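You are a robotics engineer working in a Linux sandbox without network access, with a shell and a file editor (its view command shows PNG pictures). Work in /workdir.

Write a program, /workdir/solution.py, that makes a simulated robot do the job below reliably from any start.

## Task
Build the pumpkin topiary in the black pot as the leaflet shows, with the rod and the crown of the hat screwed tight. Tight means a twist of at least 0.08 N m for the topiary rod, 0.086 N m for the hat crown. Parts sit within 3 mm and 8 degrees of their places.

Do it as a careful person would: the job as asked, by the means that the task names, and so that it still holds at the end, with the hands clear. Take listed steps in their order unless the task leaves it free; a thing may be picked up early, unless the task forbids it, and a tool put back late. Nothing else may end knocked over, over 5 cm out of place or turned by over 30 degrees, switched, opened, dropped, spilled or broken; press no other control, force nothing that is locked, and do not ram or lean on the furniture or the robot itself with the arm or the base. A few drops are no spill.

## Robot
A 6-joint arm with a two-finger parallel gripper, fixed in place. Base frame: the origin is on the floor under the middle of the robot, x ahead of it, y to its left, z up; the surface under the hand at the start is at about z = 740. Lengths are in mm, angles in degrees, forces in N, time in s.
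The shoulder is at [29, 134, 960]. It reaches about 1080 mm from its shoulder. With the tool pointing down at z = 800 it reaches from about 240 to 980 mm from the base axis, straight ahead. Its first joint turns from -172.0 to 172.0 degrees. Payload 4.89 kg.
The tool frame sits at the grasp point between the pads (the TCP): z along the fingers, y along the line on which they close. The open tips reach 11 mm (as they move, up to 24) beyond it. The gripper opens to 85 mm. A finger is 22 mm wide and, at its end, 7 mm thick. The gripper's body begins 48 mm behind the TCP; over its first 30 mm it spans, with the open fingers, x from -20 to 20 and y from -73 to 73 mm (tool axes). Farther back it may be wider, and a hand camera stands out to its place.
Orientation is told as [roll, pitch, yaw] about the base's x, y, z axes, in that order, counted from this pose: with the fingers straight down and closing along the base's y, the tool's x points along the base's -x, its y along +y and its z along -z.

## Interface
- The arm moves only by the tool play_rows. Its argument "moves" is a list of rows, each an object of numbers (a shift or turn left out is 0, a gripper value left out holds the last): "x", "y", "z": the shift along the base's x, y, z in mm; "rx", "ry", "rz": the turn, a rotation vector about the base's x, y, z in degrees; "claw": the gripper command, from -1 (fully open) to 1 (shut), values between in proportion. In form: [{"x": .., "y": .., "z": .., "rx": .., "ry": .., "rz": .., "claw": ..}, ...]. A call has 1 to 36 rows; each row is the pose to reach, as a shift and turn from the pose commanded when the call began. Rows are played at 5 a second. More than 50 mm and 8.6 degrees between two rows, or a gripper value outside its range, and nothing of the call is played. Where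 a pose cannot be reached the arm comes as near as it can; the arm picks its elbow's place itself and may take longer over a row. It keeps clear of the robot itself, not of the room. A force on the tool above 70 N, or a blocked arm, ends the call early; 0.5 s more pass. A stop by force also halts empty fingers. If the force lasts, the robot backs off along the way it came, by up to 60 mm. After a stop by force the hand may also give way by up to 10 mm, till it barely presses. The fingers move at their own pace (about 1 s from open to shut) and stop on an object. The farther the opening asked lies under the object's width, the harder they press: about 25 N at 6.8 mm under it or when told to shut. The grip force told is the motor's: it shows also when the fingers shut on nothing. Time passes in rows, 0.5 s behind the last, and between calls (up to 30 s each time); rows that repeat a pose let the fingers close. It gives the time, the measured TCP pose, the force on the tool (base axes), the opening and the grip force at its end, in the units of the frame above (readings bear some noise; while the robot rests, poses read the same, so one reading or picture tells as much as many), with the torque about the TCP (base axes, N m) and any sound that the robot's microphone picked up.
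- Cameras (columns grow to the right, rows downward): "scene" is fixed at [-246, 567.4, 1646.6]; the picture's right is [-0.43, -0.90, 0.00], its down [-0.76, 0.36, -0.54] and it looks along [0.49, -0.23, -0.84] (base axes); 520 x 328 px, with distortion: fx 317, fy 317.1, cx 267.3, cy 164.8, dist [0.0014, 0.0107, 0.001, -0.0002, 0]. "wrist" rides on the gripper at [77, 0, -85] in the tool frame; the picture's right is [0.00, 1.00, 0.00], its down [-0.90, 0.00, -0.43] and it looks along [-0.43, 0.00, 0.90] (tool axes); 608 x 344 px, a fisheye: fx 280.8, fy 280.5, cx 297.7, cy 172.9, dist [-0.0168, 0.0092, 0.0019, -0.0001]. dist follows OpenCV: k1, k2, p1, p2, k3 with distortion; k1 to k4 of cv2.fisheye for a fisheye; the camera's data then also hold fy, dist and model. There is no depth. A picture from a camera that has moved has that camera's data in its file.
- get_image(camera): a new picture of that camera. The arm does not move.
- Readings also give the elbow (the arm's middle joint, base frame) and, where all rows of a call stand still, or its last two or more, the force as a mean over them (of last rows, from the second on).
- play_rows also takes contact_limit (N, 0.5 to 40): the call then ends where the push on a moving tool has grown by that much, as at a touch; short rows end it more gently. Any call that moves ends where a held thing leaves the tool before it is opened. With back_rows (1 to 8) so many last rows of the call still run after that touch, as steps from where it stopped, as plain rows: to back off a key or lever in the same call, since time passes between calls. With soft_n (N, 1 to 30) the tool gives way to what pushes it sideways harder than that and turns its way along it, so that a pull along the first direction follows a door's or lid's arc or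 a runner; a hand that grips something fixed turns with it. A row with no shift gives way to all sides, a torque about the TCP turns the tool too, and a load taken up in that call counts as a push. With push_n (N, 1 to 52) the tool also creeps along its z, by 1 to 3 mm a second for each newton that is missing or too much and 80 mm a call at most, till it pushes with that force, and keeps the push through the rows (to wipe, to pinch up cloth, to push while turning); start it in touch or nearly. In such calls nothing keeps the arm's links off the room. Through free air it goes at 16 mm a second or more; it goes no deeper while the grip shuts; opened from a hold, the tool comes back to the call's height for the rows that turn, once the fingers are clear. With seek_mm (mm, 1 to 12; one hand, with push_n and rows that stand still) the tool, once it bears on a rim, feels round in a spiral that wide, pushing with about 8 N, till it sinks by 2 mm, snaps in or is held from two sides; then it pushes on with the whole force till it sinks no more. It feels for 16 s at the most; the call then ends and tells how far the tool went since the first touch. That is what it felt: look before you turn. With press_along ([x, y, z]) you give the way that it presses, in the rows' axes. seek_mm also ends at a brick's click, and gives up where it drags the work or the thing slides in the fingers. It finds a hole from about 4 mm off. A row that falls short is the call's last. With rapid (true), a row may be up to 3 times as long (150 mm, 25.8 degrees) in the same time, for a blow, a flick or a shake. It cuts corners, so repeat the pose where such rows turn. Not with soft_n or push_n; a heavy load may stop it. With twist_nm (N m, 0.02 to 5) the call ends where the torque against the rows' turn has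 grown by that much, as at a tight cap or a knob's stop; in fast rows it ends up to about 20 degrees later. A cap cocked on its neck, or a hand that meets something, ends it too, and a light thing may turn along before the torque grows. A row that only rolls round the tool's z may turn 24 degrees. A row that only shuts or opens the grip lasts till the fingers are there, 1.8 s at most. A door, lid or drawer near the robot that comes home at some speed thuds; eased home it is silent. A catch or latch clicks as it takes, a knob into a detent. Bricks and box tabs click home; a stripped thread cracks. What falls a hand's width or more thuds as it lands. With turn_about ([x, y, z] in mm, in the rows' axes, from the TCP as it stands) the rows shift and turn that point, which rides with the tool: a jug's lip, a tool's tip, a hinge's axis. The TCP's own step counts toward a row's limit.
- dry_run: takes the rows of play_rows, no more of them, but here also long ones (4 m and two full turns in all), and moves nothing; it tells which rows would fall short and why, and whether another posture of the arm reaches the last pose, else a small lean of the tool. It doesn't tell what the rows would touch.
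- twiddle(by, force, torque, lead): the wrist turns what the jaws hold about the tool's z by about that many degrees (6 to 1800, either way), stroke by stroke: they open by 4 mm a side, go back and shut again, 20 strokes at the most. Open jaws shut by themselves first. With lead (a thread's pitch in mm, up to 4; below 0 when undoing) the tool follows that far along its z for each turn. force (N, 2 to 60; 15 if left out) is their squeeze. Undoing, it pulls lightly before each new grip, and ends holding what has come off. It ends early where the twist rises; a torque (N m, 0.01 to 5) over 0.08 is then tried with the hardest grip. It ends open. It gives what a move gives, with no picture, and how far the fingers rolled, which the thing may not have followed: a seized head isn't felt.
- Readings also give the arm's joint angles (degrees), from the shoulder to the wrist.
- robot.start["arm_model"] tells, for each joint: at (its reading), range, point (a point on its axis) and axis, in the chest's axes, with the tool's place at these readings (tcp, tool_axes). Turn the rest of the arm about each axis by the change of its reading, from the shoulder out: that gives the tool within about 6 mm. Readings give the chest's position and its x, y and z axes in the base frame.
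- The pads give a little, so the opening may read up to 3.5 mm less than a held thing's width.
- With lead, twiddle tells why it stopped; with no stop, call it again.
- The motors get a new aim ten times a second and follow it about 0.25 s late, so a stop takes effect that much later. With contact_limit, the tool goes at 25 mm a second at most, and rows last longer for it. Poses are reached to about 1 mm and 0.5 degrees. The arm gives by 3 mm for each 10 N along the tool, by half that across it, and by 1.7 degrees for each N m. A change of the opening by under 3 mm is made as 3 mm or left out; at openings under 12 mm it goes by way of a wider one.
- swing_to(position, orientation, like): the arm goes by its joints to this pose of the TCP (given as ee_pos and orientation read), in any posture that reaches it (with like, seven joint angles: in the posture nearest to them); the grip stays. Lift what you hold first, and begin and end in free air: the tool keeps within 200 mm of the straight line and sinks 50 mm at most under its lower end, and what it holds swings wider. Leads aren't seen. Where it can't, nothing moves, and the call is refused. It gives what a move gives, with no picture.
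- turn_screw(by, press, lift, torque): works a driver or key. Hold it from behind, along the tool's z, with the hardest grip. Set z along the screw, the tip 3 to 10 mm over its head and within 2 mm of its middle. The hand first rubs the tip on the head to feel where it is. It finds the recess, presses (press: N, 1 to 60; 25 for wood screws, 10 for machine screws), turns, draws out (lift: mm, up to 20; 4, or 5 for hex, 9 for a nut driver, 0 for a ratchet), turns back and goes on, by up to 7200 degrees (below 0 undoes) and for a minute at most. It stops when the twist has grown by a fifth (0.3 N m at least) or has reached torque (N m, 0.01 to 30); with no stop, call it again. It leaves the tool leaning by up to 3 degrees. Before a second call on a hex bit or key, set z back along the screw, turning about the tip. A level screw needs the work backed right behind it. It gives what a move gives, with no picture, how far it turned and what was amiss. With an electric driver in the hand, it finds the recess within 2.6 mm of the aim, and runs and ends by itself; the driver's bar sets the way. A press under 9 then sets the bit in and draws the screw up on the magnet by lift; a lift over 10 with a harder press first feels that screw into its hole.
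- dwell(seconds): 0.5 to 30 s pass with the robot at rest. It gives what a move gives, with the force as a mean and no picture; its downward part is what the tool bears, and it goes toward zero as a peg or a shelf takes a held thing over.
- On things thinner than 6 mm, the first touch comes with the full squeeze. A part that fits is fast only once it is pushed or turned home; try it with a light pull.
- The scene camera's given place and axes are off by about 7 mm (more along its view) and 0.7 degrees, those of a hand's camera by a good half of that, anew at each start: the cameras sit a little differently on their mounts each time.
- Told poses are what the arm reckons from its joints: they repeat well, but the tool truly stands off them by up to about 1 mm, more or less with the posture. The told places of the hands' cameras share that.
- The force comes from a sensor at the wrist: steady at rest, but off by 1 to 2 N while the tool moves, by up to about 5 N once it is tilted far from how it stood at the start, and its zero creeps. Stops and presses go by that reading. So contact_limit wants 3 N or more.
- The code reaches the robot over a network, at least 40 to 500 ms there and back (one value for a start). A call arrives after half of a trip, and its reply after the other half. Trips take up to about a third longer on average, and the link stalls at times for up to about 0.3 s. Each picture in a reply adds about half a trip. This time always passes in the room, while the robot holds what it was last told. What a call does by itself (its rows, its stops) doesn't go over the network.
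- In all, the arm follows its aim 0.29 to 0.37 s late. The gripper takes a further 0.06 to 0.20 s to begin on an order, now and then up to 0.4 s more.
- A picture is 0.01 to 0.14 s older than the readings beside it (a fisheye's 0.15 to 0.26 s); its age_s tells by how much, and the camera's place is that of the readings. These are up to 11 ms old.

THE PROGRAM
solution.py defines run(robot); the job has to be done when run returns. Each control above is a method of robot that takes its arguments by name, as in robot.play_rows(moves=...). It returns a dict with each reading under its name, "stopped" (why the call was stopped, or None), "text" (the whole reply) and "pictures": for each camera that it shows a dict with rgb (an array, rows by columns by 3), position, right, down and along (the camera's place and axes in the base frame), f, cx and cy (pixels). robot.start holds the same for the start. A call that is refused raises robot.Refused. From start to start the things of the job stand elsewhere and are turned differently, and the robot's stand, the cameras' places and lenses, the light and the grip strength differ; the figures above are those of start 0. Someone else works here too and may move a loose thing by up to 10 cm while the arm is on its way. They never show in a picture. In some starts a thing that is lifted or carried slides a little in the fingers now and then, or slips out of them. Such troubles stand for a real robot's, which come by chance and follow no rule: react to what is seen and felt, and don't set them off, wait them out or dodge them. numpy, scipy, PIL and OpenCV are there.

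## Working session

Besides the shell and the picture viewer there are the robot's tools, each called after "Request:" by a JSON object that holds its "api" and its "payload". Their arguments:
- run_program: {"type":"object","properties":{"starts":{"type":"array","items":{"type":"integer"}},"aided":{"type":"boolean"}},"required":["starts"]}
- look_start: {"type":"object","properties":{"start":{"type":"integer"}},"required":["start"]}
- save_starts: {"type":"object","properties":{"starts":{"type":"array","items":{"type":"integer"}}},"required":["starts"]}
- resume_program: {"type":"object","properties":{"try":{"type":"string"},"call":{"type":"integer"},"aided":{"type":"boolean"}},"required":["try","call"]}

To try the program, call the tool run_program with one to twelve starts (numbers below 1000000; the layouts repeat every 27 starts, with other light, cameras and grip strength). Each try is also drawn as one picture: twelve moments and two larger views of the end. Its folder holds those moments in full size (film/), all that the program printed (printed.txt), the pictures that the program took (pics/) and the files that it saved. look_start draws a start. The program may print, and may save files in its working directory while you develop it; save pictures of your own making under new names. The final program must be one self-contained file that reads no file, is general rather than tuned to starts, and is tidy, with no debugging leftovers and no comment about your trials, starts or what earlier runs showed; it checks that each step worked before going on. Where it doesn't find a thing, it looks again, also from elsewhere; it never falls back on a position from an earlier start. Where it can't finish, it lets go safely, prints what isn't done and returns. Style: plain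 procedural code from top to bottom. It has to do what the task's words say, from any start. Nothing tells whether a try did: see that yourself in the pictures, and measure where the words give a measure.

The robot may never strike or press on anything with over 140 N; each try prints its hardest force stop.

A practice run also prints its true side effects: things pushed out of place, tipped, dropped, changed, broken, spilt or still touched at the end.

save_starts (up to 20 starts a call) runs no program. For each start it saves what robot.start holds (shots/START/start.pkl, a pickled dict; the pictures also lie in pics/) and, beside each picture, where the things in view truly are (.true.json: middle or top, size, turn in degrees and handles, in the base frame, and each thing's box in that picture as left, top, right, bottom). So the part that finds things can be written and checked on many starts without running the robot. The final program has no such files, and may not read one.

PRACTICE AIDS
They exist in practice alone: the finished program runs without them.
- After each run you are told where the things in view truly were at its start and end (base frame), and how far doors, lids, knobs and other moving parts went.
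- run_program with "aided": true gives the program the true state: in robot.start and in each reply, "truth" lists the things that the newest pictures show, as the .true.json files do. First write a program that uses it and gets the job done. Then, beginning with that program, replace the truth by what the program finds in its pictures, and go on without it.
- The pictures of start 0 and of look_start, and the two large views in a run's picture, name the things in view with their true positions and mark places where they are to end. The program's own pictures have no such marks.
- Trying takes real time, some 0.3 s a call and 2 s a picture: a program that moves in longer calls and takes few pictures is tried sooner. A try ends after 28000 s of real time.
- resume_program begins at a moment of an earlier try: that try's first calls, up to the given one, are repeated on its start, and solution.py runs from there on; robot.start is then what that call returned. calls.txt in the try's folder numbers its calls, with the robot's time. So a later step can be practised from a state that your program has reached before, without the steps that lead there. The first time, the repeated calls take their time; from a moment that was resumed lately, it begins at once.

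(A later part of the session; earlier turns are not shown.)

View /workdir/dev/m1.png

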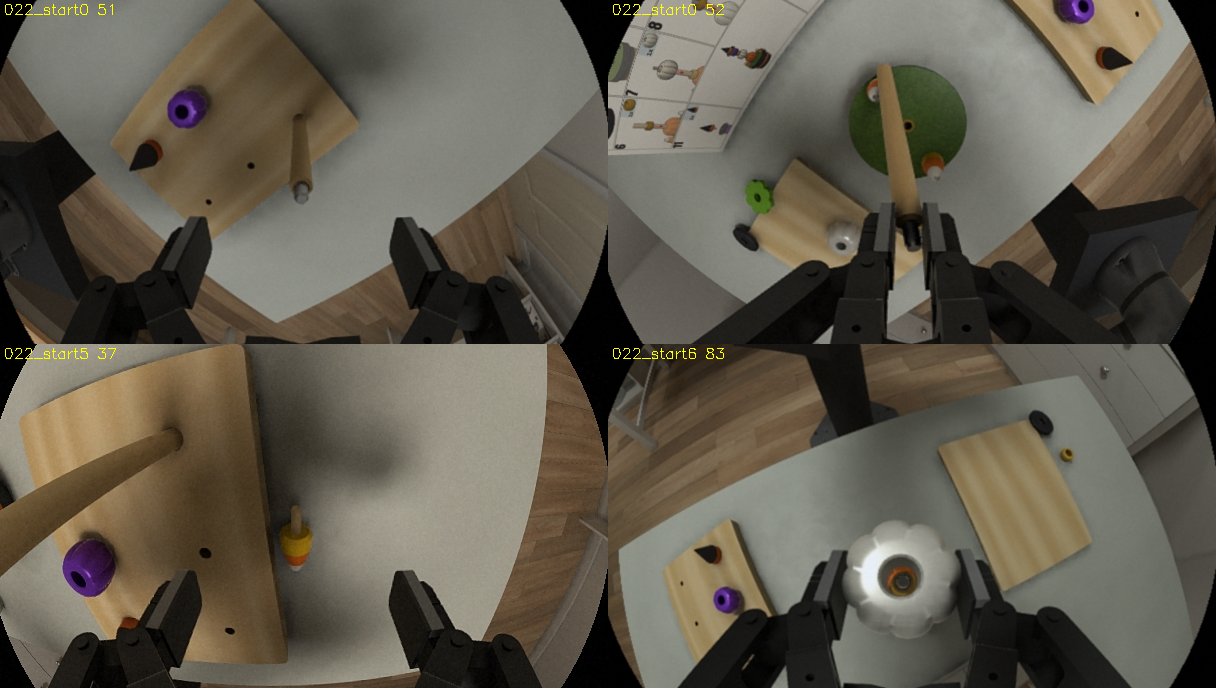

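```bash
cd /workdir; wc -l dev/p*.py; cat dev/p1_motion.py
```

```text
  400 dev/p1_motion.py
  195 dev/p2_fit.py
  252 dev/p3_find.py
  147 dev/p4_look.py
  521 dev/p5_task.py
   10 dev/pics.py
 1525 total
"""Build the pumpkin topiary in the black pot, in the order of the leaflet.

Lengths are in mm, angles in degrees and forces in N, all in the base frame.
"""
import itertools
import math

import cv2
import numpy as np
from scipy.spatial.transform import Rotation

UP = np.array([0.0, 0.0, 1.0])
HAND_DOWN = np.diag([-1.0, 1.0, -1.0])

# The arm: shoulder height on the first axis, link lengths, sideways offset of the wrist.
ARM_BASE = np.array([60.0, 0.0, 960.0])
UPPER_ARM, FOREARM, WRIST_SIDE, WRIST_LINK, HAND_LENGTH = 425.0, 392.2, 133.8, 99.9, 242.0
CAMERA_AT = np.array([77.0, 0.0, -85.0])
CAMERA_AXES = np.array([[0.0, -0.903, -0.430], [1.0, 0.0, 0.0], [0.0, -0.430, 0.903]])
FULL_OPEN = 85.0
GAMMA = 2.2

# The parts: radius and length along their own axis; for tapering ones also heights and their radii.
SIZE = {'pot': (61.0, 80.0), 'rod': (7.0, 194.0), 'pick': (11.5, 60.0), 'crown': (16.0, 58.0),
        'collar': (28.0, 10.0), 'large': (30.0, 46.0), 'medium': (26.0, 40.0),
        'small': (22.0, 34.0), 'bead': (13.5, 18.0), 'brim': (28.5, 9.0)}
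TAPERS = {'pick': ([-13, -11, 3, 30], [4, 11.5, 11.5, 2]), 'crown': ([-15, 29], [16, 2]),
          'large': ([-23, -10, 10, 23], [21, 30, 30, 21]), 'medium': ([-20, -9, 9, 20], [19, 26, 26, 19]),
          'small': ([-17, -8, 8, 17], [17, 22, 22, 17])}
BOARD_HALF, BOARD_HEIGHTS = np.array([99.5, 129.5]), (12.0, 26.0)
LEAFLET_HALF, LEAFLET_HEIGHT, LEAFLET_SLOPE = np.array([210.0, 97.0]), 265.0, 62.0
LEAFLET_FACE = np.array([[-210, -97, 0], [210, -97, 0], [210, 44, 265], [-210, 44, 265]], float)

# The leaflet's steps: the part's name, its kind, and where its middle ends in the frame of the pot.
POT_TOP, PICK_HOLE, ROD_SEAT, ROD_SUNK = 40.0, 47.0, 128.0, 22.0
STEPS = [('first pick', 'pick', (PICK_HOLE, 0, 50)), ('second pick', 'pick', (-PICK_HOLE, 0, 50)),
         ('rod', 'rod', (0, 0, ROD_SEAT)), ('leaf collar', 'collar', (0, 0, 45)),
         ('large pumpkin', 'large', (0, 0, 73)), ('first bead', 'bead', (0, 0, 105)),
         ('medium pumpkin', 'medium', (0, 0, 134)), ('second bead', 'bead', (0, 0, 163)),
         ('small pumpkin', 'small', (0, 0, 189)), ('hat brim', 'brim', (0, 0, 210.5)),
         ('hat crown', 'crown', (0, 0, 244))]
SEATS = {name: np.array(seat, float) for name, _, seat in STEPS}
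RINGS = ('collar', 'large', 'bead', 'medium', 'small', 'brim')
FIXED = 0.001   # the slack of a quantity that a fit may not change

state = {}      # the robot, its last readings, the camera's calibration, the fixed furniture
things = {}     # name -> {'kind', 'pos' (middle), 'axis'} of every part as last seen


class Trouble(Exception):
    """A step did not work as planned."""


# ---------------------------------------------------------------- geometry

def unit(v):
    return np.asarray(v, float) / np.linalg.norm(v)


def turn(vector):
    return Rotation.from_rotvec(vector, degrees=True).as_matrix()


def turn_between(a, b):
    return Rotation.from_matrix(b @ a.T).as_rotvec(degrees=True)


def heading(angle):
    return np.array([math.cos(math.radians(angle)), math.sin(math.radians(angle)), 0.0])


def bearing(v):
    return math.degrees(math.atan2(v[1], v[0]))


def tilt_of(axis):
    return math.degrees(math.acos(np.clip(axis[2], -1, 1)))


def direction(around, tilt):
    return heading(around) * math.sin(math.radians(tilt)) + UP * math.cos(math.radians(tilt))


def frame_along(axis):
    x = unit(np.cross([0.01, 1.0, 0.02], axis))
    return np.column_stack([x, np.cross(axis, x), axis])


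def hand(yaw, lean=0.0):
    """Tool axes with the jaws level; a lean below zero puts the camera on the low side."""
    ahead, side = heading(yaw), heading(yaw + 90)
    c, s = math.cos(math.radians(lean)), math.sin(math.radians(lean))
    return np.column_stack([-ahead * c + UP * s, side, -ahead * s - UP * c])


# ---------------------------------------------------------------- arm model

def joints_for(p, R):
    """The six joint angles of the elbow-up posture, or None if out of reach."""
    z = R[:, 2]
    wrist = p - HAND_LENGTH * z - ARM_BASE
    radius = math.hypot(wrist[0], wrist[1])
    if radius < WRIST_SIDE + 20:
        return None
    q1 = bearing(wrist) - math.degrees(math.asin(WRIST_SIDE / radius))
    ahead, side = heading(q1), heading(q1 + 90)
    link = np.cross(z, side)
    sine = np.linalg.norm(link)
    if sine < 0.05:
        return None
    link /= sine
    u, v = (wrist - WRIST_LINK * link) @ ahead, wrist[2] - WRIST_LINK * link[2]
    bend = (u * u + v * v - UPPER_ARM ** 2 - FOREARM ** 2) / (2 * UPPER_ARM * FOREARM)
    if abs(bend) > 1:
        return None
    q3 = math.acos(bend)
    q2 = math.atan2(u, v) - math.atan2(FOREARM * math.sin(q3), UPPER_ARM + FOREARM * bend)
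    q4 = (math.degrees(q2 + q3 - math.atan2(link @ ahead, link[2])) + 170) % 360 - 80
    q5, q6 = math.atan2(sine, z @ side), math.atan2(R[:, 1] @ link, -R[:, 0] @ link)
    return np.array([q1, math.degrees(q2), math.degrees(q3), q4, math.degrees(q5), math.degrees(q6)])


def arm_at(q):
    """The tool's pose at these joint angles, and balls (x, y, z, radius) round wrist and forearm."""
    q2, q3, q4, q5, q6 = np.radians(q[1:])
    ahead, side = heading(q[0]), heading(q[0] + 90)
    upper, fore, link = (ahead * math.sin(a) + UP * math.cos(a)
                         for a in (q2, q2 + q3, q2 + q3 - q4 + math.pi / 2))
    end = ARM_BASE + UPPER_ARM * upper + FOREARM * fore
    corner = end + WRIST_SIDE * side
    wrist = corner + WRIST_LINK * link
    z = side * math.cos(q5) + np.cross(side, link) * math.sin(q5)
    x = -link * math.cos(q6) - np.cross(z, link) * math.sin(q6)
    centres = [wrist, wrist - 30 * z, corner, corner - 30 * link, end + 67 * side, end, end - 20 * side,
               end - 70 * fore, end - 140 * fore, end - 210 * fore]
    return wrist + HAND_LENGTH * z, np.column_stack([x, np.cross(z, x), z]), np.c_[centres, np.full(10, 62.0)]


def posture_ok(q):
    """Within the joints' ranges, away from singular postures, the elbow clear of the stand."""
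    return (q is not None and abs(q[0]) < 160 and max(-16, -15 + (q[0] - 65) / 3) < q[1] < 105
            and 14 < q[2] < 154 and -60 < q[3] < 262 and 18 < q[4] < 162 and abs(q[5]) < 168)


def tip_reach(width):
    """How far the finger tips stand beyond the TCP at this opening."""
    return 11 + 0.93 * (math.sqrt(57.15 ** 2 - (37.6 - (FULL_OPEN - width) / 2) ** 2) - 43.0)


def hand_balls(width):
    """Balls (x, y, z, radius) that cover the hand, in tool axes; those far back hold a margin."""
    tip, balls = tip_reach(width), []
    for s in (-1, 1):
        for x in (-11, 0, 11):
            balls += [(x, s * (width / 2 + y), tip - z, 0) for y in (0, 7) for z in (0, 8)]
            balls += [(x * 0.55, s * (width / 2 + 4), tip - z, 5) for z in (18, 28)]
        balls += [(0, s * (width / 2 + 11), tip - 44, 16), (0, s * (width / 4 + 40), -48, 20),
                  (0, s * 56, -74, 22), (0, s * 20, -72, 24), (-52, s * 14, -90, 8)]
    balls += [(x, y, -51, 3) for x in (-17, -6, 6, 17) for y in (-14, 0, 14)]
    balls += [(x, 0, z, 5) for x in (-15, 15) for z in (-62, -74)]
    balls += [(0, 0, z, 46) for z in (-122, -160, -198)]
    return np.array(balls + [(-38, 0, -107, 25), (83, 0, -103, 24), (55, 0, -118, 16)], float)


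# ---------------------------------------------------------------- free space

def in_frame(points, place):
    """Level coordinates of points in the frame (x, y, yaw) of a board or of the leaflet."""
    return (points[..., :2] - place[:2]) @ np.column_stack([heading(place[2])[:2], heading(place[2] + 90)[:2]])


def outside(a, b):
    """Signed distance from a corner, given the signed distances from its two faces."""
    return np.hypot(np.maximum(a, 0), np.maximum(b, 0)) + np.minimum(np.maximum(a, b), 0)


def distance(points, skip=()):
    """Distance of points from the nearest known thing but the skipped ones."""
    height = points[..., 2] - state['table']
    gap = height.copy()
    for board in state['boards']:
        gap = np.minimum(gap, outside((np.abs(in_frame(points, board)) - BOARD_HALF).max(-1) - 1, height - board[3]))
    if state['leaflet'] is not None:
        local, slope = in_frame(points, state['leaflet']), math.radians(LEAFLET_SLOPE)
        face = height * math.cos(slope) - (local[..., 1] + LEAFLET_HALF[1]) * math.sin(slope)
        sides = np.maximum(np.abs(local[..., 0]) - LEAFLET_HALF[0], np.abs(local[..., 1]) - LEAFLET_HALF[1])
        gap = np.minimum(gap, np.maximum(outside(sides, height - LEAFLET_HEIGHT), face) - 10)
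    for name, thing in things.items():
        if name not in skip:
            radius, length = SIZE[thing['kind']]
            offset = points - thing['pos']
            along = offset @ thing['axis']
            across = np.sqrt(np.maximum((offset * offset).sum(-1) - along * along, 0))
            if thing['kind'] in TAPERS:
                radius = np.interp(along, *TAPERS[thing['kind']])
            gap = np.minimum(gap, outside(across - radius, np.abs(along) - length / 2) - 1.5)
    return gap


def load_balls(load):
    """Balls that cover a held part, in tool axes."""
    radius, length = SIZE[load['kind']]
    if length < 2 * radius:
        spokes = np.linalg.svd(load['axis'][None])[2][1:]
        centres = [load['pos'] + (radius - length / 2) * heading(a)[:2] @ spokes for a in range(0, 360, 45)]
        return np.c_[centres, np.full(8, length / 2)]
    steps = np.linspace(radius - length / 2, length / 2 - radius, math.ceil(length / 20))
    return np.c_[load['pos'] + steps[:, None] * load['axis'], np.full(len(steps), radius)]


def clearances(poses, width, load=None, skip=()):
    """For each pose the least gap between the arm, with its load, and the room; -inf if unreachable."""
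    balls = hand_balls(width) if load is None else np.vstack([hand_balls(width), load_balls(load)])
    gaps = np.full(len(poses), -np.inf)
    reached, bodies = [], []
    for i, (p, R) in enumerate(poses):
        q = joints_for(p, R)
        if posture_ok(q):
            reached.append(i)
            bodies.append(np.vstack([np.c_[p + balls[:, :3] @ R.T, balls[:, 3]], arm_at(q)[2]]))
    if reached:
        bodies = np.array(bodies)
        gaps[reached] = (distance(bodies[..., :3], skip) - bodies[..., 3]).min(1)
    return gaps


def support_under(points):
    """Height of the table, the board or the pot under points."""
    boards = sum(board[3] * (np.abs(in_frame(points, board)) < BOARD_HALF).all(-1) for board in state['boards'])
    over_pot = np.linalg.norm(points[..., :2] - things['pot']['pos'][:2], axis=-1) < SIZE['pot'][0]
    return state['table'] + np.maximum(boards, SIZE['pot'][1] * over_pot)


# ---------------------------------------------------------------- moving

def take_readings(reply):
    state['reply'] = reply
    state['p'] = np.array(reply['ee_pos'], float)
    state['R'] = Rotation.from_euler('xyz', reply['orientation'], degrees=True).as_matrix() @ HAND_DOWN
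    state['width'] = reply['grip_width']
    state['aim'] = (state['p'], state['R'])
    return reply


def rows_for(poses):
    p0, R0 = state['aim']
    return [dict(zip(('x', 'y', 'z', 'rx', 'ry', 'rz'), np.r_[p - p0, turn_between(R0, R)].tolist()),
                 claw=state['claw']) for p, R in poses]


def play(poses, **limits):
    """Play the poses as rows. Returns True if a touch or twist limit ended them early."""
    for first in range(0, len(poses), 22):
        part = poses[first:first + 22]
        start = state['aim'][0]
        reply = take_readings(state['robot'].play_rows(moves=rows_for(part), **limits))
        p, R = part[-1]
        if reply['stopped']:
            if limits and 'asked' in reply['stopped']:
                if 'contact_limit' in limits and np.linalg.norm(p - start) > 0.1:
                    line = unit(p - start)
                    state['aim'] = (start + line * ((state['p'] - start) @ line), R)
                return True
            raise Trouble(reply['stopped'])
        if 'out of reach' in reply['text']:
            note(reply['text'], reply['joint angles'], joints_for(p, R))  #DEV
            raise Trouble('the arm fell short of a pose')
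        if 'push_n' not in limits:
            blend = 0.4 if np.linalg.norm(state['p'] - p) < 4 else 1.0
            state['aim'] = (p + blend * (state['p'] - p), turn(blend * turn_between(R, state['R'])) @ R)
    return False


def line(start, end, step=35.0):
    shift, swing = end[0] - start[0], turn_between(start[1], end[1])
    count = max(1, math.ceil(np.linalg.norm(shift) / step), math.ceil(np.linalg.norm(swing) / 7.9))
    return [(start[0] + shift * f, turn(swing * f) @ start[1]) for f in np.arange(1, count + 1) / count]


def go(p, R=None, step=20.0, settle=1, **limits):
    """Move along a straight line."""
    end = (np.asarray(p, float), state['aim'][1] if R is None else R)
    return play(line(state['aim'], end, step) + [end] * settle, **limits)


def shift(offset, **options):
    return go(state['aim'][0] + offset, **options)


def set_jaws(width):
    state['claw'] = float(np.clip(1 - 2 * width / FULL_OPEN, -1, 1))
    play([state['aim']] * 3)


def arc(start, end):
    """Poses from start to end that turn the joints evenly, at an evenly changing height."""
    qa, qb = joints_for(*start), joints_for(*end)
    if qa is None or qb is None:
        return None
    count = max(1, math.ceil(np.abs(qb - qa).max() / 6.5), math.ceil(np.linalg.norm(end[0] - start[0]) / 30))
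    while True:
        poses = [start]
        for f in np.arange(1, count + 1) / count:
            p, R, _ = arm_at(qa + f * (qb - qa))
            poses.append((np.r_[p[:2], start[0][2] + f * (end[0][2] - start[0][2])], R))
        if all(np.linalg.norm(b[0] - a[0]) < 42 and np.linalg.norm(turn_between(a[1], b[1])) < 7.8
               for a, b in zip(poses, poses[1:])):
            return poses[1:]
        count += 1 + count // 5


def raised(pose, height, drawn_in):
    """The pose lifted to a height and, if asked, drawn to a radius that is easy for the arm."""
    p = np.r_[pose[0][:2], height]
    if drawn_in:
        spoke = (p - ARM_BASE) * [1, 1, 0]
        p += unit(spoke) * np.clip(np.linalg.norm(spoke), 560, 700) - spoke
    return p, pose[1]


def kept_low(start, across, end, width, load):
    """A level way across, lowered wherever there is room and the pot is far, so that a load cannot fall far."""
    heights = np.arange(across[0][0][2], min(start[0][2], end[0][2]) - 1, -15)
    poses, lows = [start] + across, []
    for p, R in poses:
        clear = clearances([(np.r_[p[:2], z], R) for z in heights], width, load) > 22
        far = np.linalg.norm((p - things['pot']['pos'])[:2]) > 170
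        lows.append(heights[max(0, far * np.cumprod(clear).sum() - 1)])
    way = [start] + [(np.r_[p[:2], max(lows[max(0, i - 1):i + 2])], R) for i, (p, R) in enumerate(poses)] + [end]
    return [pose for a, b in zip(way, way[1:]) for pose in line(a, b, 28)]


def route(start, end, width, load, low=False):
    """A clear way between two poses (up, across and down), or None."""
    slack = np.clip(clearances([start, end], width, load), -6.0, 3.0) - 0.5
    top = max(start[0][2], end[0][2])
    for drawn_in in (False, True):
        for height in [top] + [z for z in state['table'] + np.array([110, 170, 230, 290, 340, 390]) if z > top]:
            a, b = (raised(pose, height, drawn_in) for pose in (start, end))
            across = arc(a, b)
            if across is None:
                continue
            up, down = line(start, a, 25), line(b, end, 25)
            gaps = np.split(clearances(up + across + down, width, load), [len(up), len(up) + len(across)])
            reach = np.array([min(np.linalg.norm(p - start[0]), np.linalg.norm(p - end[0])) for p, _ in across])
            if ((gaps[0] >= slack[0]).all() and (gaps[2] >= slack[1]).all()
                    and (gaps[1] >= np.minimum(slack.min() + reach / 4, 22)).all()):
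                return kept_low(start, across, end, width, load) if low and not drawn_in else up + across + down
    return None


def travel(p, R):
    """Take the hand, with whatever it holds, to a pose in free air."""
    poses = route(state['aim'], (p, R), state['width'], state['load'], low=state['load'] is not None)
    if poses is None:
        raise Trouble('no clear way for the arm')
    play(poses + [(p, R)] * 2)


def effort(p, R):
    """A measure of how far the joints have to turn to reach a pose."""
    return np.abs(joints_for(p, R) - joints_for(*state['aim'])) @ [1.0, 1.0, 1.0, 0.6, 0.6, 0.3]


# ---------------------------------------------------------------- viewpoints

def open_sight(u, v):
    """Whether pixels of the wrist camera show the room rather than the open fingers or the lens's rim."""
    side = np.abs(u - 300)
    return ((v > 2) & (np.hypot(u - 298, v - 173) < 292)
            & ((v < 198) | ((side < 70) & (v < 315)) | ((side > 130) & (v < 198 + (side - 130) * 0.75))))


def viewpoints(target, count, skip):
    """Clear poses from which the wrist camera sees a point from well spread directions."""
    options = []
    for slant, reach, cost in ((34, 235, 0), (24, 290, 25), (18, 380, 50)):
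        for around in range(0, 360, 20):
            eye = target + reach * direction(around, slant)
            sight = target + np.linspace(0.12, 1, 12)[:, None] * (eye - target)
            if distance(sight, skip).min() < 12:
                continue
            for swing, lean, extra in ((0, 0, 0), (50, 0, 12), (-50, 0, 12), (0, -15, 20), (55, -15, 30), (-55, -15, 30)):
                R = hand(around + 180 + swing, lean)
                x, y, z = (target - eye) @ R @ CAMERA_AXES
                if -0.38 < y / z < (0.3 if swing == 0 and state['load'] is None else -0.02) and abs(x / z) < 0.8:
                    options.append((eye - R @ CAMERA_AT, R, around, cost + extra))
    gaps = clearances([o[:2] for o in options], state['width'], state['load'])
    options = [o for o, gap in zip(options, gaps) if gap > 14]
    costs = np.array([o[3] + 0.1 * effort(*o[:2]) for o in options])
    chosen, taken = [], []
    while options and len(chosen) < count:
        spread = [min([abs((o[2] - a + 180) % 360 - 180) for a in taken] + [120]) for o in options]
        best = options[int(np.argmax(spread - costs))]
        if best[2] in taken:
            break
        chosen.append(best)
        taken.append(best[2])
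    sense = 1 if joints_for(*state['aim'])[5] < 0 else -1
    return sorted((o[:2] for o in chosen), key=lambda pose: sense * joints_for(*pose)[5])
```

```bash
cd /workdir; cat dev/p2_fit.py dev/p3_find.py
```

```text
# ---------------------------------------------------------------- camera

def view_of(picture):
    light = cv2.GaussianBlur((picture['rgb'].astype(np.float32) + 4) ** GAMMA, (0, 0), 0.7)
    return dict(picture, rgb=light, tones=tones(np.log(light)), jaws_open=state['load'] is None,
                axes=np.column_stack([picture['right'], picture['down'], picture['along']]))


def snapshot():
    reply = state['robot'].get_image(camera='wrist')
    dev_shot(reply)  #DEV
    return view_of(reply['pictures']['wrist'])


def camera_of(view):
    """The wrist camera's true place and axes, corrected for how it sits on its mount."""
    return view['position'] + view['axes'] @ state['mount'][0], view['axes'] @ state['mount'][1]


def project(view, points):
    eye, axes = camera_of(view)
    x, y, z = np.moveaxis((points - eye) @ axes, -1, 0)
    radius = np.hypot(x, y) + 1e-9
    angle = np.arctan2(radius, z)
    scale = state['mount'][2] * angle * np.polyval(np.r_[view['dist'][::-1], 1.0], angle ** 2) / radius
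    return np.stack([view['cx'] + view['f'] * scale * x, view['cy'] + view['fy'] * scale * y], -1)


def in_sight(view, pixels):
    u, v = pixels[..., 0], pixels[..., 1]
    return open_sight(u, v) if view['jaws_open'] else (v > 2) & (v < 340) & (np.hypot(u - 298, v - 173) < 292)


def sample(image, pixels):
    u, v = np.moveaxis(pixels.astype(np.float32), -1, 0)
    return cv2.remap(image, u, v, cv2.INTER_LINEAR, borderMode=cv2.BORDER_REPLICATE)


def tones(logs):
    """Redness, yellowness and brightness from the logarithms of red, green and blue light."""
    red, green, blue = np.moveaxis(logs, -1, 0) / GAMMA
    return red - green, (red + green) / 2 - blue, (red + green + blue) / 3


# ---------------------------------------------------------------- fitting outlines to edges
# A shape is a list of pieces: points, with the surface's normals if they form a fixed line.

def circle(radius, height, x=0.0, count=40):
    angles = np.arange(count) * 2 * math.pi / count
    return np.column_stack([x + radius * np.cos(angles), radius * np.sin(angles), np.full(count, height)])


def solid(*profile):
    """A convex body turned from (radius, height) pairs; its silhouette is what shows."""
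    return np.vstack([circle(r, h) for r, h in profile]), None


def rim(radius, height, facing, x=0.0, count=24):
    """A circle on an end face that looks up (1) or down (-1)."""
    return circle(radius, height, x, count), np.tile(facing * UP, (count, 1))


def band(radius, height, slope):
    """The line between two colours on a cone's side."""
    return circle(radius, height), circle(math.cos(math.radians(slope)), math.sin(math.radians(slope)))


def barrel(radius, half, taper):
    """A bored part that is the same at both ends."""
    side = [(radius * (1 - taper * abs(f) ** 3), half * f) for f in (-1, -0.8, -0.5, 0, 0.5, 0.8, 1)]
    return [solid(*side), rim(8, half, 1), rim(8, -half, -1)]


def rectangle(corners):
    points = np.vstack([np.linspace(a, b, 22)[1:-1] for a, b in zip(corners, np.roll(corners, -1, 0))])
    return points, np.tile(UP, (len(points), 1))


def rod_from(height):
    """The rod from a height above its middle up to the end of its stud."""
    stud = [solid((4, max(84, height)), (4, 95.5))]
    return [solid((7, height), (7, 81.5), (4.5, 84))] + stud if height < 80 else stud


SHAPES = {
    'rod': rod_from(-85),
    'pick': [solid((10.5, -10), (11.2, -6), (10.8, 3), (6.8, 18), (3.6, 27), (0.3, 30)), solid((3.5, -30), (3.5, -10)),
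             band(10.8, 3, 10), band(6.8, 18, 15)],
    'crown': [solid((16, -29), (16, -15), (1.2, 29.5)), band(16, -15, 10)],
    'collar': barrel(28.2, 4.9, 0), 'brim': barrel(28.4, 4.2, 0), 'bead': barrel(13.1, 8.8, 0.13),
    'large': barrel(28.6, 22.8, 0.36), 'medium': barrel(25.5, 19.8, 0.33), 'small': barrel(21.2, 17, 0.25),
    'board': [rectangle(np.c_[BOARD_HALF * [[1, 1], [-1, 1], [-1, -1], [1, -1]], np.zeros(4)])],
    'leaflet': [rectangle(LEAFLET_FACE)],
}


def topiary_shape():
    """The pot's top with its free holes, the picks that stand in it and the rod's bare length."""
    placed = [thing for thing in things.values() if 'seat' in thing]
    shape = [rim(60.4, POT_TOP, 1, count=60)]
    shape += [rim(4, POT_TOP, 1, x) for x in (0, PICK_HOLE, -PICK_HOLE) if all(t['seat'][0] != x for t in placed)]
    shape += [(SHAPES[t['kind']][0][0] + t['seat'], None) for t in placed if t['kind'] in ('pick', 'crown')]
    kinds = [thing['kind'] for thing in placed]
    if 'rod' in kinds and 'crown' not in kinds:
        covered = POT_TOP + sum(SIZE[kind][1] for kind in kinds if kind in RINGS)
        shape += [(points + ROD_SEAT * UP, None) for points, _ in rod_from(covered - ROD_SEAT)]
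    return shape


def outline(shape, pos, frame, view):
    """The points of a thing at which a view should show an edge, their pixels and the edges' normals."""
    eye, pieces = camera_of(view)[0], []
    for points, normals in shape:
        points = pos + points @ frame.T
        pixels = project(view, points)
        if normals is None:
            order = cv2.convexHull(pixels.astype(np.float32), returnPoints=False)[:, 0]
            order = np.r_[order, order[0]]
            way = np.r_[0, np.cumsum(np.linalg.norm(np.diff(pixels[order], axis=0), axis=1))]
            steps = np.linspace(0, way[-1], int(np.clip(way[-1] / 2.5, 12, 100)), endpoint=False)
            points = np.column_stack([np.interp(steps, way, points[order, i]) for i in range(3)])
            pixels = project(view, points)
        tangent = np.roll(pixels, -1, 0) - np.roll(pixels, 1, 0)
        across = tangent[:, ::-1] * [1, -1] / (np.linalg.norm(tangent, axis=1)[:, None] + 1e-9)
        shown = in_sight(view, pixels)
        if normals is not None:
            shown &= ((eye - points) * (normals @ frame.T)).sum(1) > 0.25 * np.linalg.norm(eye - pos)
        pieces.append((np.c_[points, pixels, across], shown, normals is None))
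    bodies = [piece for piece in pieces if piece[2]]
    for (front, _, _), (behind, shown, _) in itertools.permutations(bodies, 2):
        shown &= (behind[:, 3:5] @ front[:, 5:].T - (front[:, 3:5] * front[:, 5:]).sum(1)).max(1) > 1
    return np.hsplit(np.vstack([rows[shown] for rows, shown, _ in pieces]), [3, 5])


def nearest_edges(view, pixels, across, reach):
    """How far along each normal the likeliest edge lies, in pixels, and how clear it is (0 to 1)."""
    steps = np.arange(-reach - 1, reach + 1.1, 0.5)
    lines = pixels[:, None] + steps[:, None] * across[:, None]
    along = (across[:, ::-1] * [1, -1])[:, None]
    colours = sum(sample(view['rgb'], lines + side * along) for side in (-1, 0, 1)) / 3
    red, yellow, light = tones((colours[:, 2:] - colours[:, :-2]) / (colours.mean(1, keepdims=True) + 600))
    steep = np.sqrt(light ** 2 + 3 * red ** 2 + yellow ** 2)
    before, middle, after = steep[:, :-2], steep[:, 1:-1], steep[:, 2:]
    steps, rows = steps[2:-2], np.arange(len(pixels))
    clear = (middle >= before) * (middle > after) * middle ** 2 / (middle ** 2 + 0.06 ** 2)
    best = np.argmax(clear * np.sqrt(middle) * np.exp(-(steps / reach) ** 2), 1)
    fine = 0.25 * (before - after) / np.minimum(before + after - 2 * middle, -1e-6)
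    return steps[best] + np.clip(fine[rows, best], -0.25, 0.25), clear[rows, best]


def fit(shape, pos, frame, views, slack, reaches, basis=np.eye(3), calibrate=False):
    """Shift and turn a thing till its outline lies on the edges that the views show.

    The slack gives the likely error of the start along and about the basis's axes; the reaches
    tell how many pixels away edges are sought in each round. With calibrate, the camera's mount
    is corrected too. Returns the pose and the share of the outline that was found.
    """
    spread = np.r_[slack, 2.5, 2.5, 7.0, 0.4, 0.4, 0.4, 0.01] if calibrate else np.array(slack, float)
    moved, share = np.zeros(len(spread)), 0.0
    for reach in reaches:
        slopes, errors, weights = [], [], []
        for view in views:
            points, pixels, across = outline(shape, pos, frame, view)
            if len(points):
                error, weight = nearest_edges(view, pixels, across, reach)
                eye, axes = camera_of(view)
                pull = ((project(view, points + 0.1 * np.eye(3)[:, None]) - pixels) * across).sum(-1).T / 0.1
                slope = [pull @ basis, np.radians(np.cross(points - pos, pull)) @ basis]
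                if calibrate:
                    slope += [-pull @ axes, -np.radians(np.cross(points - eye, pull)) @ axes,
                              ((pixels - [view['cx'], view['cy']]) * across).sum(1, keepdims=True)]
                slopes.append(np.hstack(slope))
                errors.append(error)
                weights.append(weight)
        if not errors:
            return pos, frame, 0.0
        slopes, errors, weights = np.vstack(slopes), np.concatenate(errors), np.concatenate(weights)
        step = np.zeros(len(spread))
        for scale in (1.0, 0.5, 0.3, 0.3):
            trust = weights / (1 + ((errors - slopes @ step) / (scale * reach)) ** 2) ** 2
            step = np.linalg.solve(slopes.T @ (trust[:, None] * slopes) + np.diag(spread ** -2.0),
                                   slopes.T @ (trust * errors) - moved / spread ** 2)
        moved += step
        pos, frame = pos + basis @ step[:3], turn(basis @ step[3:6]) @ frame
        if calibrate:
            offset, tilt, zoom = state['mount']
            state['mount'] = (offset + step[6:9], tilt @ turn(step[9:12]), zoom + step[12])
        share = float(np.mean(weights * np.exp(-((errors - slopes @ step) / 1.2) ** 2)))
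    return pos, frame, share


def best_fit(fits):
    return max(fits, key=lambda result: result[2])


# ---------------------------------------------------------------- colours on a plan of the table

def ramp(value, low, high):
    return np.clip((value - low) / (high - low), 0, 1)


COLOURS = {     # how much a pixel looks like each colour, from its tones relative to the table's grey
    'green': lambda red, yellow, light: ramp(red, -0.09, -0.16) * ramp(yellow, 0.1, 0.2),
    'orange': lambda red, yellow, light: ramp(red, 0.42, 0.55) * ramp(yellow, 0.5, 0.8),
    'yellow': lambda red, yellow, light: ramp(yellow, 0.6, 0.85) * ramp(red, 0, 0.1) * ramp(red, 0.55, 0.42),
    'purple': lambda red, yellow, light: ramp(yellow, -0.2, -0.4),
    'black': lambda red, yellow, light: ramp(light, -0.7, -1.1) * ramp(np.hypot(red, yellow), 0.45, 0.3),
    'white': lambda red, yellow, light: (ramp(red - 0.2 * yellow, 0.01, 0.03) * ramp(np.hypot(red, yellow), 0.22, 0.15)
                                         * ramp(light, -1.0, -0.7)),
    'wood': lambda red, yellow, light: (ramp(yellow, 0.12, 0.22) * ramp(yellow, 0.8, 0.6)
                                        * ramp(red, 0.05, 0.11) * ramp(red, 0.4, 0.3)),
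    'brown': lambda red, yellow, light: ramp(yellow - 0.5 * light, 0.2, 0.8) * ramp(yellow, 0.2, 0.3) * ramp(yellow, 0.9, 0.7),
}


def colour_map(view, colour):
    if colour not in view:
        view[colour] = COLOURS[colour](*(tone - np.float32(grey) for tone, grey in zip(view['tones'], state['grey'])))
    return view[colour]


def cover(image, view, points, value):
    """Paint the silhouette of some points into an image."""
    return cv2.fillConvexPoly(image, cv2.convexHull(project(view, points).round().astype(np.int32)), value)


def blank_out(views, known=(), leaflet=True):
    """Mark in each view the pixels that the fingers, the known things and the leaflet leave free."""
    bodies = []
    for thing in known:
        radius, length = SIZE[thing['kind']]
        bodies.append(thing['pos'] + solid((radius + 2, -length / 2), (radius + 2, length / 2))[0] @ frame_along(thing['axis']).T)
    if leaflet and state['leaflet'] is not None:
        x, y, yaw = state['leaflet']
        bodies.append([x, y, state['table']] + SHAPES['leaflet'][0][0] @ turn([0, 0, yaw]).T)
    for view in views:
        rows, columns = np.indices(view['rgb'].shape[:2])
        view['free'] = in_sight(view, np.dstack([columns, rows])).astype(np.float32)
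        for body in bodies:
            cover(view['free'], view, body, 0)


def level_grid(centre, half, cell):
    steps = cell * np.arange(-round(half / cell), round(half / cell) + 1)
    return np.dstack(np.meshgrid(centre[0] + steps, centre[1] + steps))


def plan_view(views, colour, grid, height):
    """The mean over the views of a colour at a height above the grid, and whether they see it."""
    points = np.dstack([grid, np.zeros(grid.shape[:2]) + height])
    total, seen = 0, 0
    for view in views:
        pixels = project(view, points)
        weight = sample(view['free'], pixels) * ramp(np.linalg.norm(points - view['position'], axis=2), 850, 550)
        total, seen = total + weight * sample(colour_map(view, colour), pixels), seen + weight
    return total / (seen + 0.3), seen / (seen + 0.3)


def contrast(inner, outer):
    return inner / inner.sum() - outer / outer.sum()


def spots(plan, grid, radius, count):
    """The places, with their scores, where a plan is most above its surroundings within a radius."""
    cell, reach = grid[0, 1, 0] - grid[0, 0, 0], 1.3 * radius + 12
    away = np.linalg.norm(level_grid((0, 0), reach, cell), axis=2)
    response = cv2.filter2D(plan, -1, contrast(away < 0.9 * radius, (away > 1.2 * radius + 3) & (away <= reach)))
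    found = []
    for _ in range(count):
        best = np.unravel_index(np.argmax(response), response.shape)
        found.append((grid[best], response[best]))
        response[np.linalg.norm(grid - grid[best], axis=2) < radius + 12] = -1
    return found


def best_place(layers, grid, yaws):
    """Where (x, y, yaw) patterns match plans best, and how well; a layer is a plan and its pattern(x, y)."""
    offsets, options = level_grid((0, 0), 260, grid[0, 1, 0] - grid[0, 0, 0]), []
    for yaw in yaws:
        x, y = np.moveaxis(in_frame(offsets, np.array([0, 0, yaw])), -1, 0)
        response = sum(cv2.filter2D(plan, -1, pattern(x, y), borderType=cv2.BORDER_CONSTANT) for plan, pattern in layers)
        best = np.unravel_index(np.argmax(response), response.shape)
        options.append((np.r_[grid[best], yaw], response[best]))
    return max(options, key=lambda option: option[1])


# ---------------------------------------------------------------- finding things

def fit_level(kind, place, height, views, slack, reaches):
    """Fit a board or the leaflet, given as (x, y, yaw); returns that and the share of the outline found."""
    pos, frame, share = fit(SHAPES[kind], np.r_[place[:2], state['table'] + height], turn([0, 0, place[2]]), views,
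                            [slack, slack, FIXED, FIXED, FIXED, slack / 3], reaches)
    return np.r_[pos[:2], bearing(frame[:, 0])], share


def set_topiary(pos, frame):
    things['pot'] = {'kind': 'pot', 'pos': pos, 'axis': UP, 'frame': frame}
    for thing in things.values():
        if 'seat' in thing:
            thing['pos'] = pos + frame @ thing['seat']


def find_pot(views):
    """Find the pot anywhere in the views by its green top. Returns whether it was there."""
    blank_out(views)
    grid = level_grid(np.mean([view['position'] for view in views], 0), 540, 6)
    plan = plan_view(views, 'green', grid, state['table'] + 2 * POT_TOP)[0]
    (spot, score), = spots(plan, grid, SIZE['pot'][0], 1)
    if score < 0.35:
        return False
    shape, slack = topiary_shape(), [15, 15, FIXED, FIXED, FIXED, 15]
    pos = fit(shape[:1], np.r_[spot, state['table'] + POT_TOP], np.eye(3), views, slack, (10, 6, 3))[0]
    near = bearing(things['pot']['frame'][:, 0]) if 'pot' in things else 0.0
    pos, frame, share = best_fit(fit(shape, pos, turn([0, 0, near + yaw]), views, slack, (4, 2, 2)) for yaw in range(-90, 90, 6))
    note('find_pot %.2f %.2f' % (score, share), pos)  #DEV
    set_topiary(pos, frame)
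    return True


def measure_grey(views):
    """Take the table round the pot as the neutral colour."""
    ring = things['pot']['pos'] + np.vstack([circle(radius, -POT_TOP) for radius in (85, 100, 115, 130)])
    pixels = [project(view, ring) for view in views]
    light = np.vstack([sample(view['rgb'], at[None])[0][in_sight(view, at)] for view, at in zip(views, pixels)])
    state['grey'] = np.median(tones(np.log(light)), axis=1)
    for view in views:
        for colour in COLOURS:
            view.pop(colour, None)


def find_leaflet(views):
    """The leaflet is a sloping sheet of white paper that faces the robot from beyond the pot."""
    pot, layers = things['pot']['pos'], []
    blank_out(views, things.values(), leaflet=False)
    grid = level_grid(pot + 300 * heading(bearing(pot - ARM_BASE)), 480, 8)
    for height in (0, 50, 110, 170):
        row = np.interp(height, LEAFLET_FACE[1:3, 2], LEAFLET_FACE[1:3, 1])
        plan, seen = plan_view(views, 'white', grid, state['table'] + height)

        def pattern(x, y, row=row, foot=height == 0):
            strip, within = (y > row) & (y < row + 17), np.abs(x) < LEAFLET_HALF[0]
            beside = strip & ~within & (np.abs(x) < LEAFLET_HALF[0] + 35)
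            return contrast(strip & within, beside | (foot & within & (y < row) & (y > row - 20)))
        layers.append((plan - 0.3 * seen, pattern))
    place, score = best_place(layers, grid, bearing(pot - ARM_BASE) - 90 + np.arange(-45, 46, 3))
    if score > 0.6:
        place, share = fit_level('leaflet', place, 0, views, 10, (8, 6, 4, 3))
        note('leaflet %.2f %.2f' % (score, share), place, dev_err('leaflet', place))  #DEV
        if share > state['leaflet share']:
            state['leaflet'], state['leaflet share'] = place, share


def find_boards(views, grid):
    """The two wooden boards; how well each height's outline fits tells the thick one from the thin one."""
    def pattern(x, y):
        beyond = np.maximum(np.abs(x) - BOARD_HALF[0], np.abs(y) - BOARD_HALF[1])
        return contrast((beyond < 0) & (beyond > -40), (beyond > 4) & (beyond < 24))
    blank_out(views, things.values())
    plan, state['boards'] = plan_view(views, 'wood', grid, state['table'] + 15)[0], []
    for _ in BOARD_HEIGHTS:
        place, score = best_place([(plan, pattern)], grid, range(0, 180, 4))
        plan[(np.abs(in_frame(grid, place)) < BOARD_HALF + 10).all(2)] = 0
        if score > 0.3:
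            height, place, share = best_fit((height, *fit_level('board', place, height, views, 8, (7, 5, 3, 2, 2)))
                                            for height in BOARD_HEIGHTS)
            state['boards'].append(np.r_[place, height])
            note('board %.2f %.2f' % (score, share), state['boards'][-1], dev_err('board', place))  #DEV


# How parts look: the radius of the spot that the first colour makes, and each colour's least share.
LOOKS = {'large': (29, {'orange': 0.6}), 'small': (21, {'purple': 0.6}), 'collar': (27, {'green': 0.6}),
         'brim': (28, {'black': 0.6}), 'crown': (14, {'black': 0.3, 'orange': 0.03}),
         'pick': (9, {'orange': 0.12, 'yellow': 0.08}), 'bead': (13, {'yellow': 0.45}),
         'medium': (25, {'white': 0.4}), 'rod': (7, {'brown': 0.3})}


def resting_poses(kind, spot):
    """The ways, as (middle, axis), in which a part may rest with its coloured spot at a place."""
    radius, length = SIZE[kind]
    floor = np.r_[spot[:2], support_under(spot)]
    if kind == 'rod':
        return [(floor + (length / 2 - ROD_SUNK) * UP, UP)]
    if kind == 'pick':
        lying = [direction(a, 104) for a in range(0, 360, 24)]
        return [(floor + 10 * UP, UP)] + [(floor + 8.8 * UP - 10 * axis, axis) for axis in lying]
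    if kind == 'crown':
        return [(floor + length / 2 * UP, UP)] + [(floor + 13 * UP, direction(a, 102)) for a in range(0, 360, 24)]
    leaning = [(22, 60)] if length < radius else [(24, 60), (48, 36), (72, 30), (92, 30)]
    middle = np.r_[spot[:2], state['table'] + 14] if length < radius else floor + radius * UP
    return [(floor + length / 2 * UP, UP)] + [(middle, direction(a, tilt)) for tilt, step in leaning for a in range(0, 360, step)]


def colour_match(kind, pos, frame, views):
    """How well the colours within a part's silhouette suit it (0 to 1)."""
    masks = [cover(np.zeros(view['rgb'].shape[:2], np.uint8), view, pos + SHAPES[kind][0][0] @ frame.T, 1) for view in views]
    area = max(1, sum(int(mask.sum()) for mask in masks))
    return min(min(1.0, sum((colour_map(view, colour) * mask).sum() for view, mask in zip(views, masks)) / area / least)
               for colour, least in LOOKS[kind][1].items())


def identify(kind, poses, views):
    """Starting from each of some poses, the part that explains the views best, with its score (0 to 1)."""
    middle = poses[0][0]
    views = sorted((view for view in views if in_sight(view, project(view, middle))),
                   key=lambda view: np.linalg.norm(view['position'] - middle))[:5]
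    if len(views) < 2:
        return None, 0.0
    slack = [6, 6, 4, 15, 15, 15] if kind != 'rod' else [6, 6, 2, 1, 1, 1]
    rough = sorted((fit(SHAPES[kind], pos, frame_along(axis), views, slack, (6, 3)) for pos, axis in poses),
                   key=lambda result: -result[2])
    pos, frame, share = best_fit(fit(SHAPES[kind], pos, frame, views, slack, (4, 3, 2, 2)) for pos, frame, _ in rough[:4])
    axis = -frame[:, 2] if frame[2, 2] < 0 and kind in RINGS else frame[:, 2]
    return {'kind': kind, 'pos': pos, 'axis': axis}, share * colour_match(kind, pos, frame, views)


def candidates(kind, views, grid, count):
    """The likeliest parts of a kind on the grid, apart from all known things, best first with their scores."""
    radius, colour = LOOKS[kind][0], next(iter(LOOKS[kind][1]))
    like_pot = colour in ('green', 'black', 'brown')
    blank_out(views, [thing for name, thing in things.items() if name != 'pot' or like_pot])
    rises = {'pick': [14], 'crown': [24], 'rod': [40, 70, 100, 130, 155]}.get(kind, [SIZE[kind][1] / 2 + 3])
    plan = np.mean([plan_view(views, colour, grid, support_under(grid) + rise)[0] for rise in rises], 0)
    found = [identify(kind, resting_poses(kind, spot), views) for spot, score in spots(plan, grid, radius, count) if score > 0.08]
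    return sorted((option for option in found if option[0] and is_apart(option[0])), key=lambda option: -option[1])


def is_apart(thing):
    return all(np.linalg.norm(thing['pos'] - other['pos']) > 18 for other in things.values())


def map_table(views):
    """Find the leaflet, the boards and the loose parts afresh, the plainest kinds first."""
    for name in [name for name, thing in things.items() if name != 'pot' and 'seat' not in thing]:
        del things[name]
    grid = level_grid(things['pot']['pos'], 620, 4)
    if state['leaflet share'] < 0.4:
        find_leaflet(views)
    find_boards(views, grid)
    for kind in LOOKS:
        names = [name for name, wanted, _ in STEPS if wanted == kind and name not in things]
        found = candidates(kind, views, grid, len(names) + 2) if names else []
        names and note(kind, ['%.2f' % f[1] for f in found], [dev_err(kind, f[0]['pos']) for f in found[:len(names)]])  #DEV
        for thing, score in found:
            if names and score > 0.22 and is_apart(thing):
                things[names.pop(0)] = thing
```

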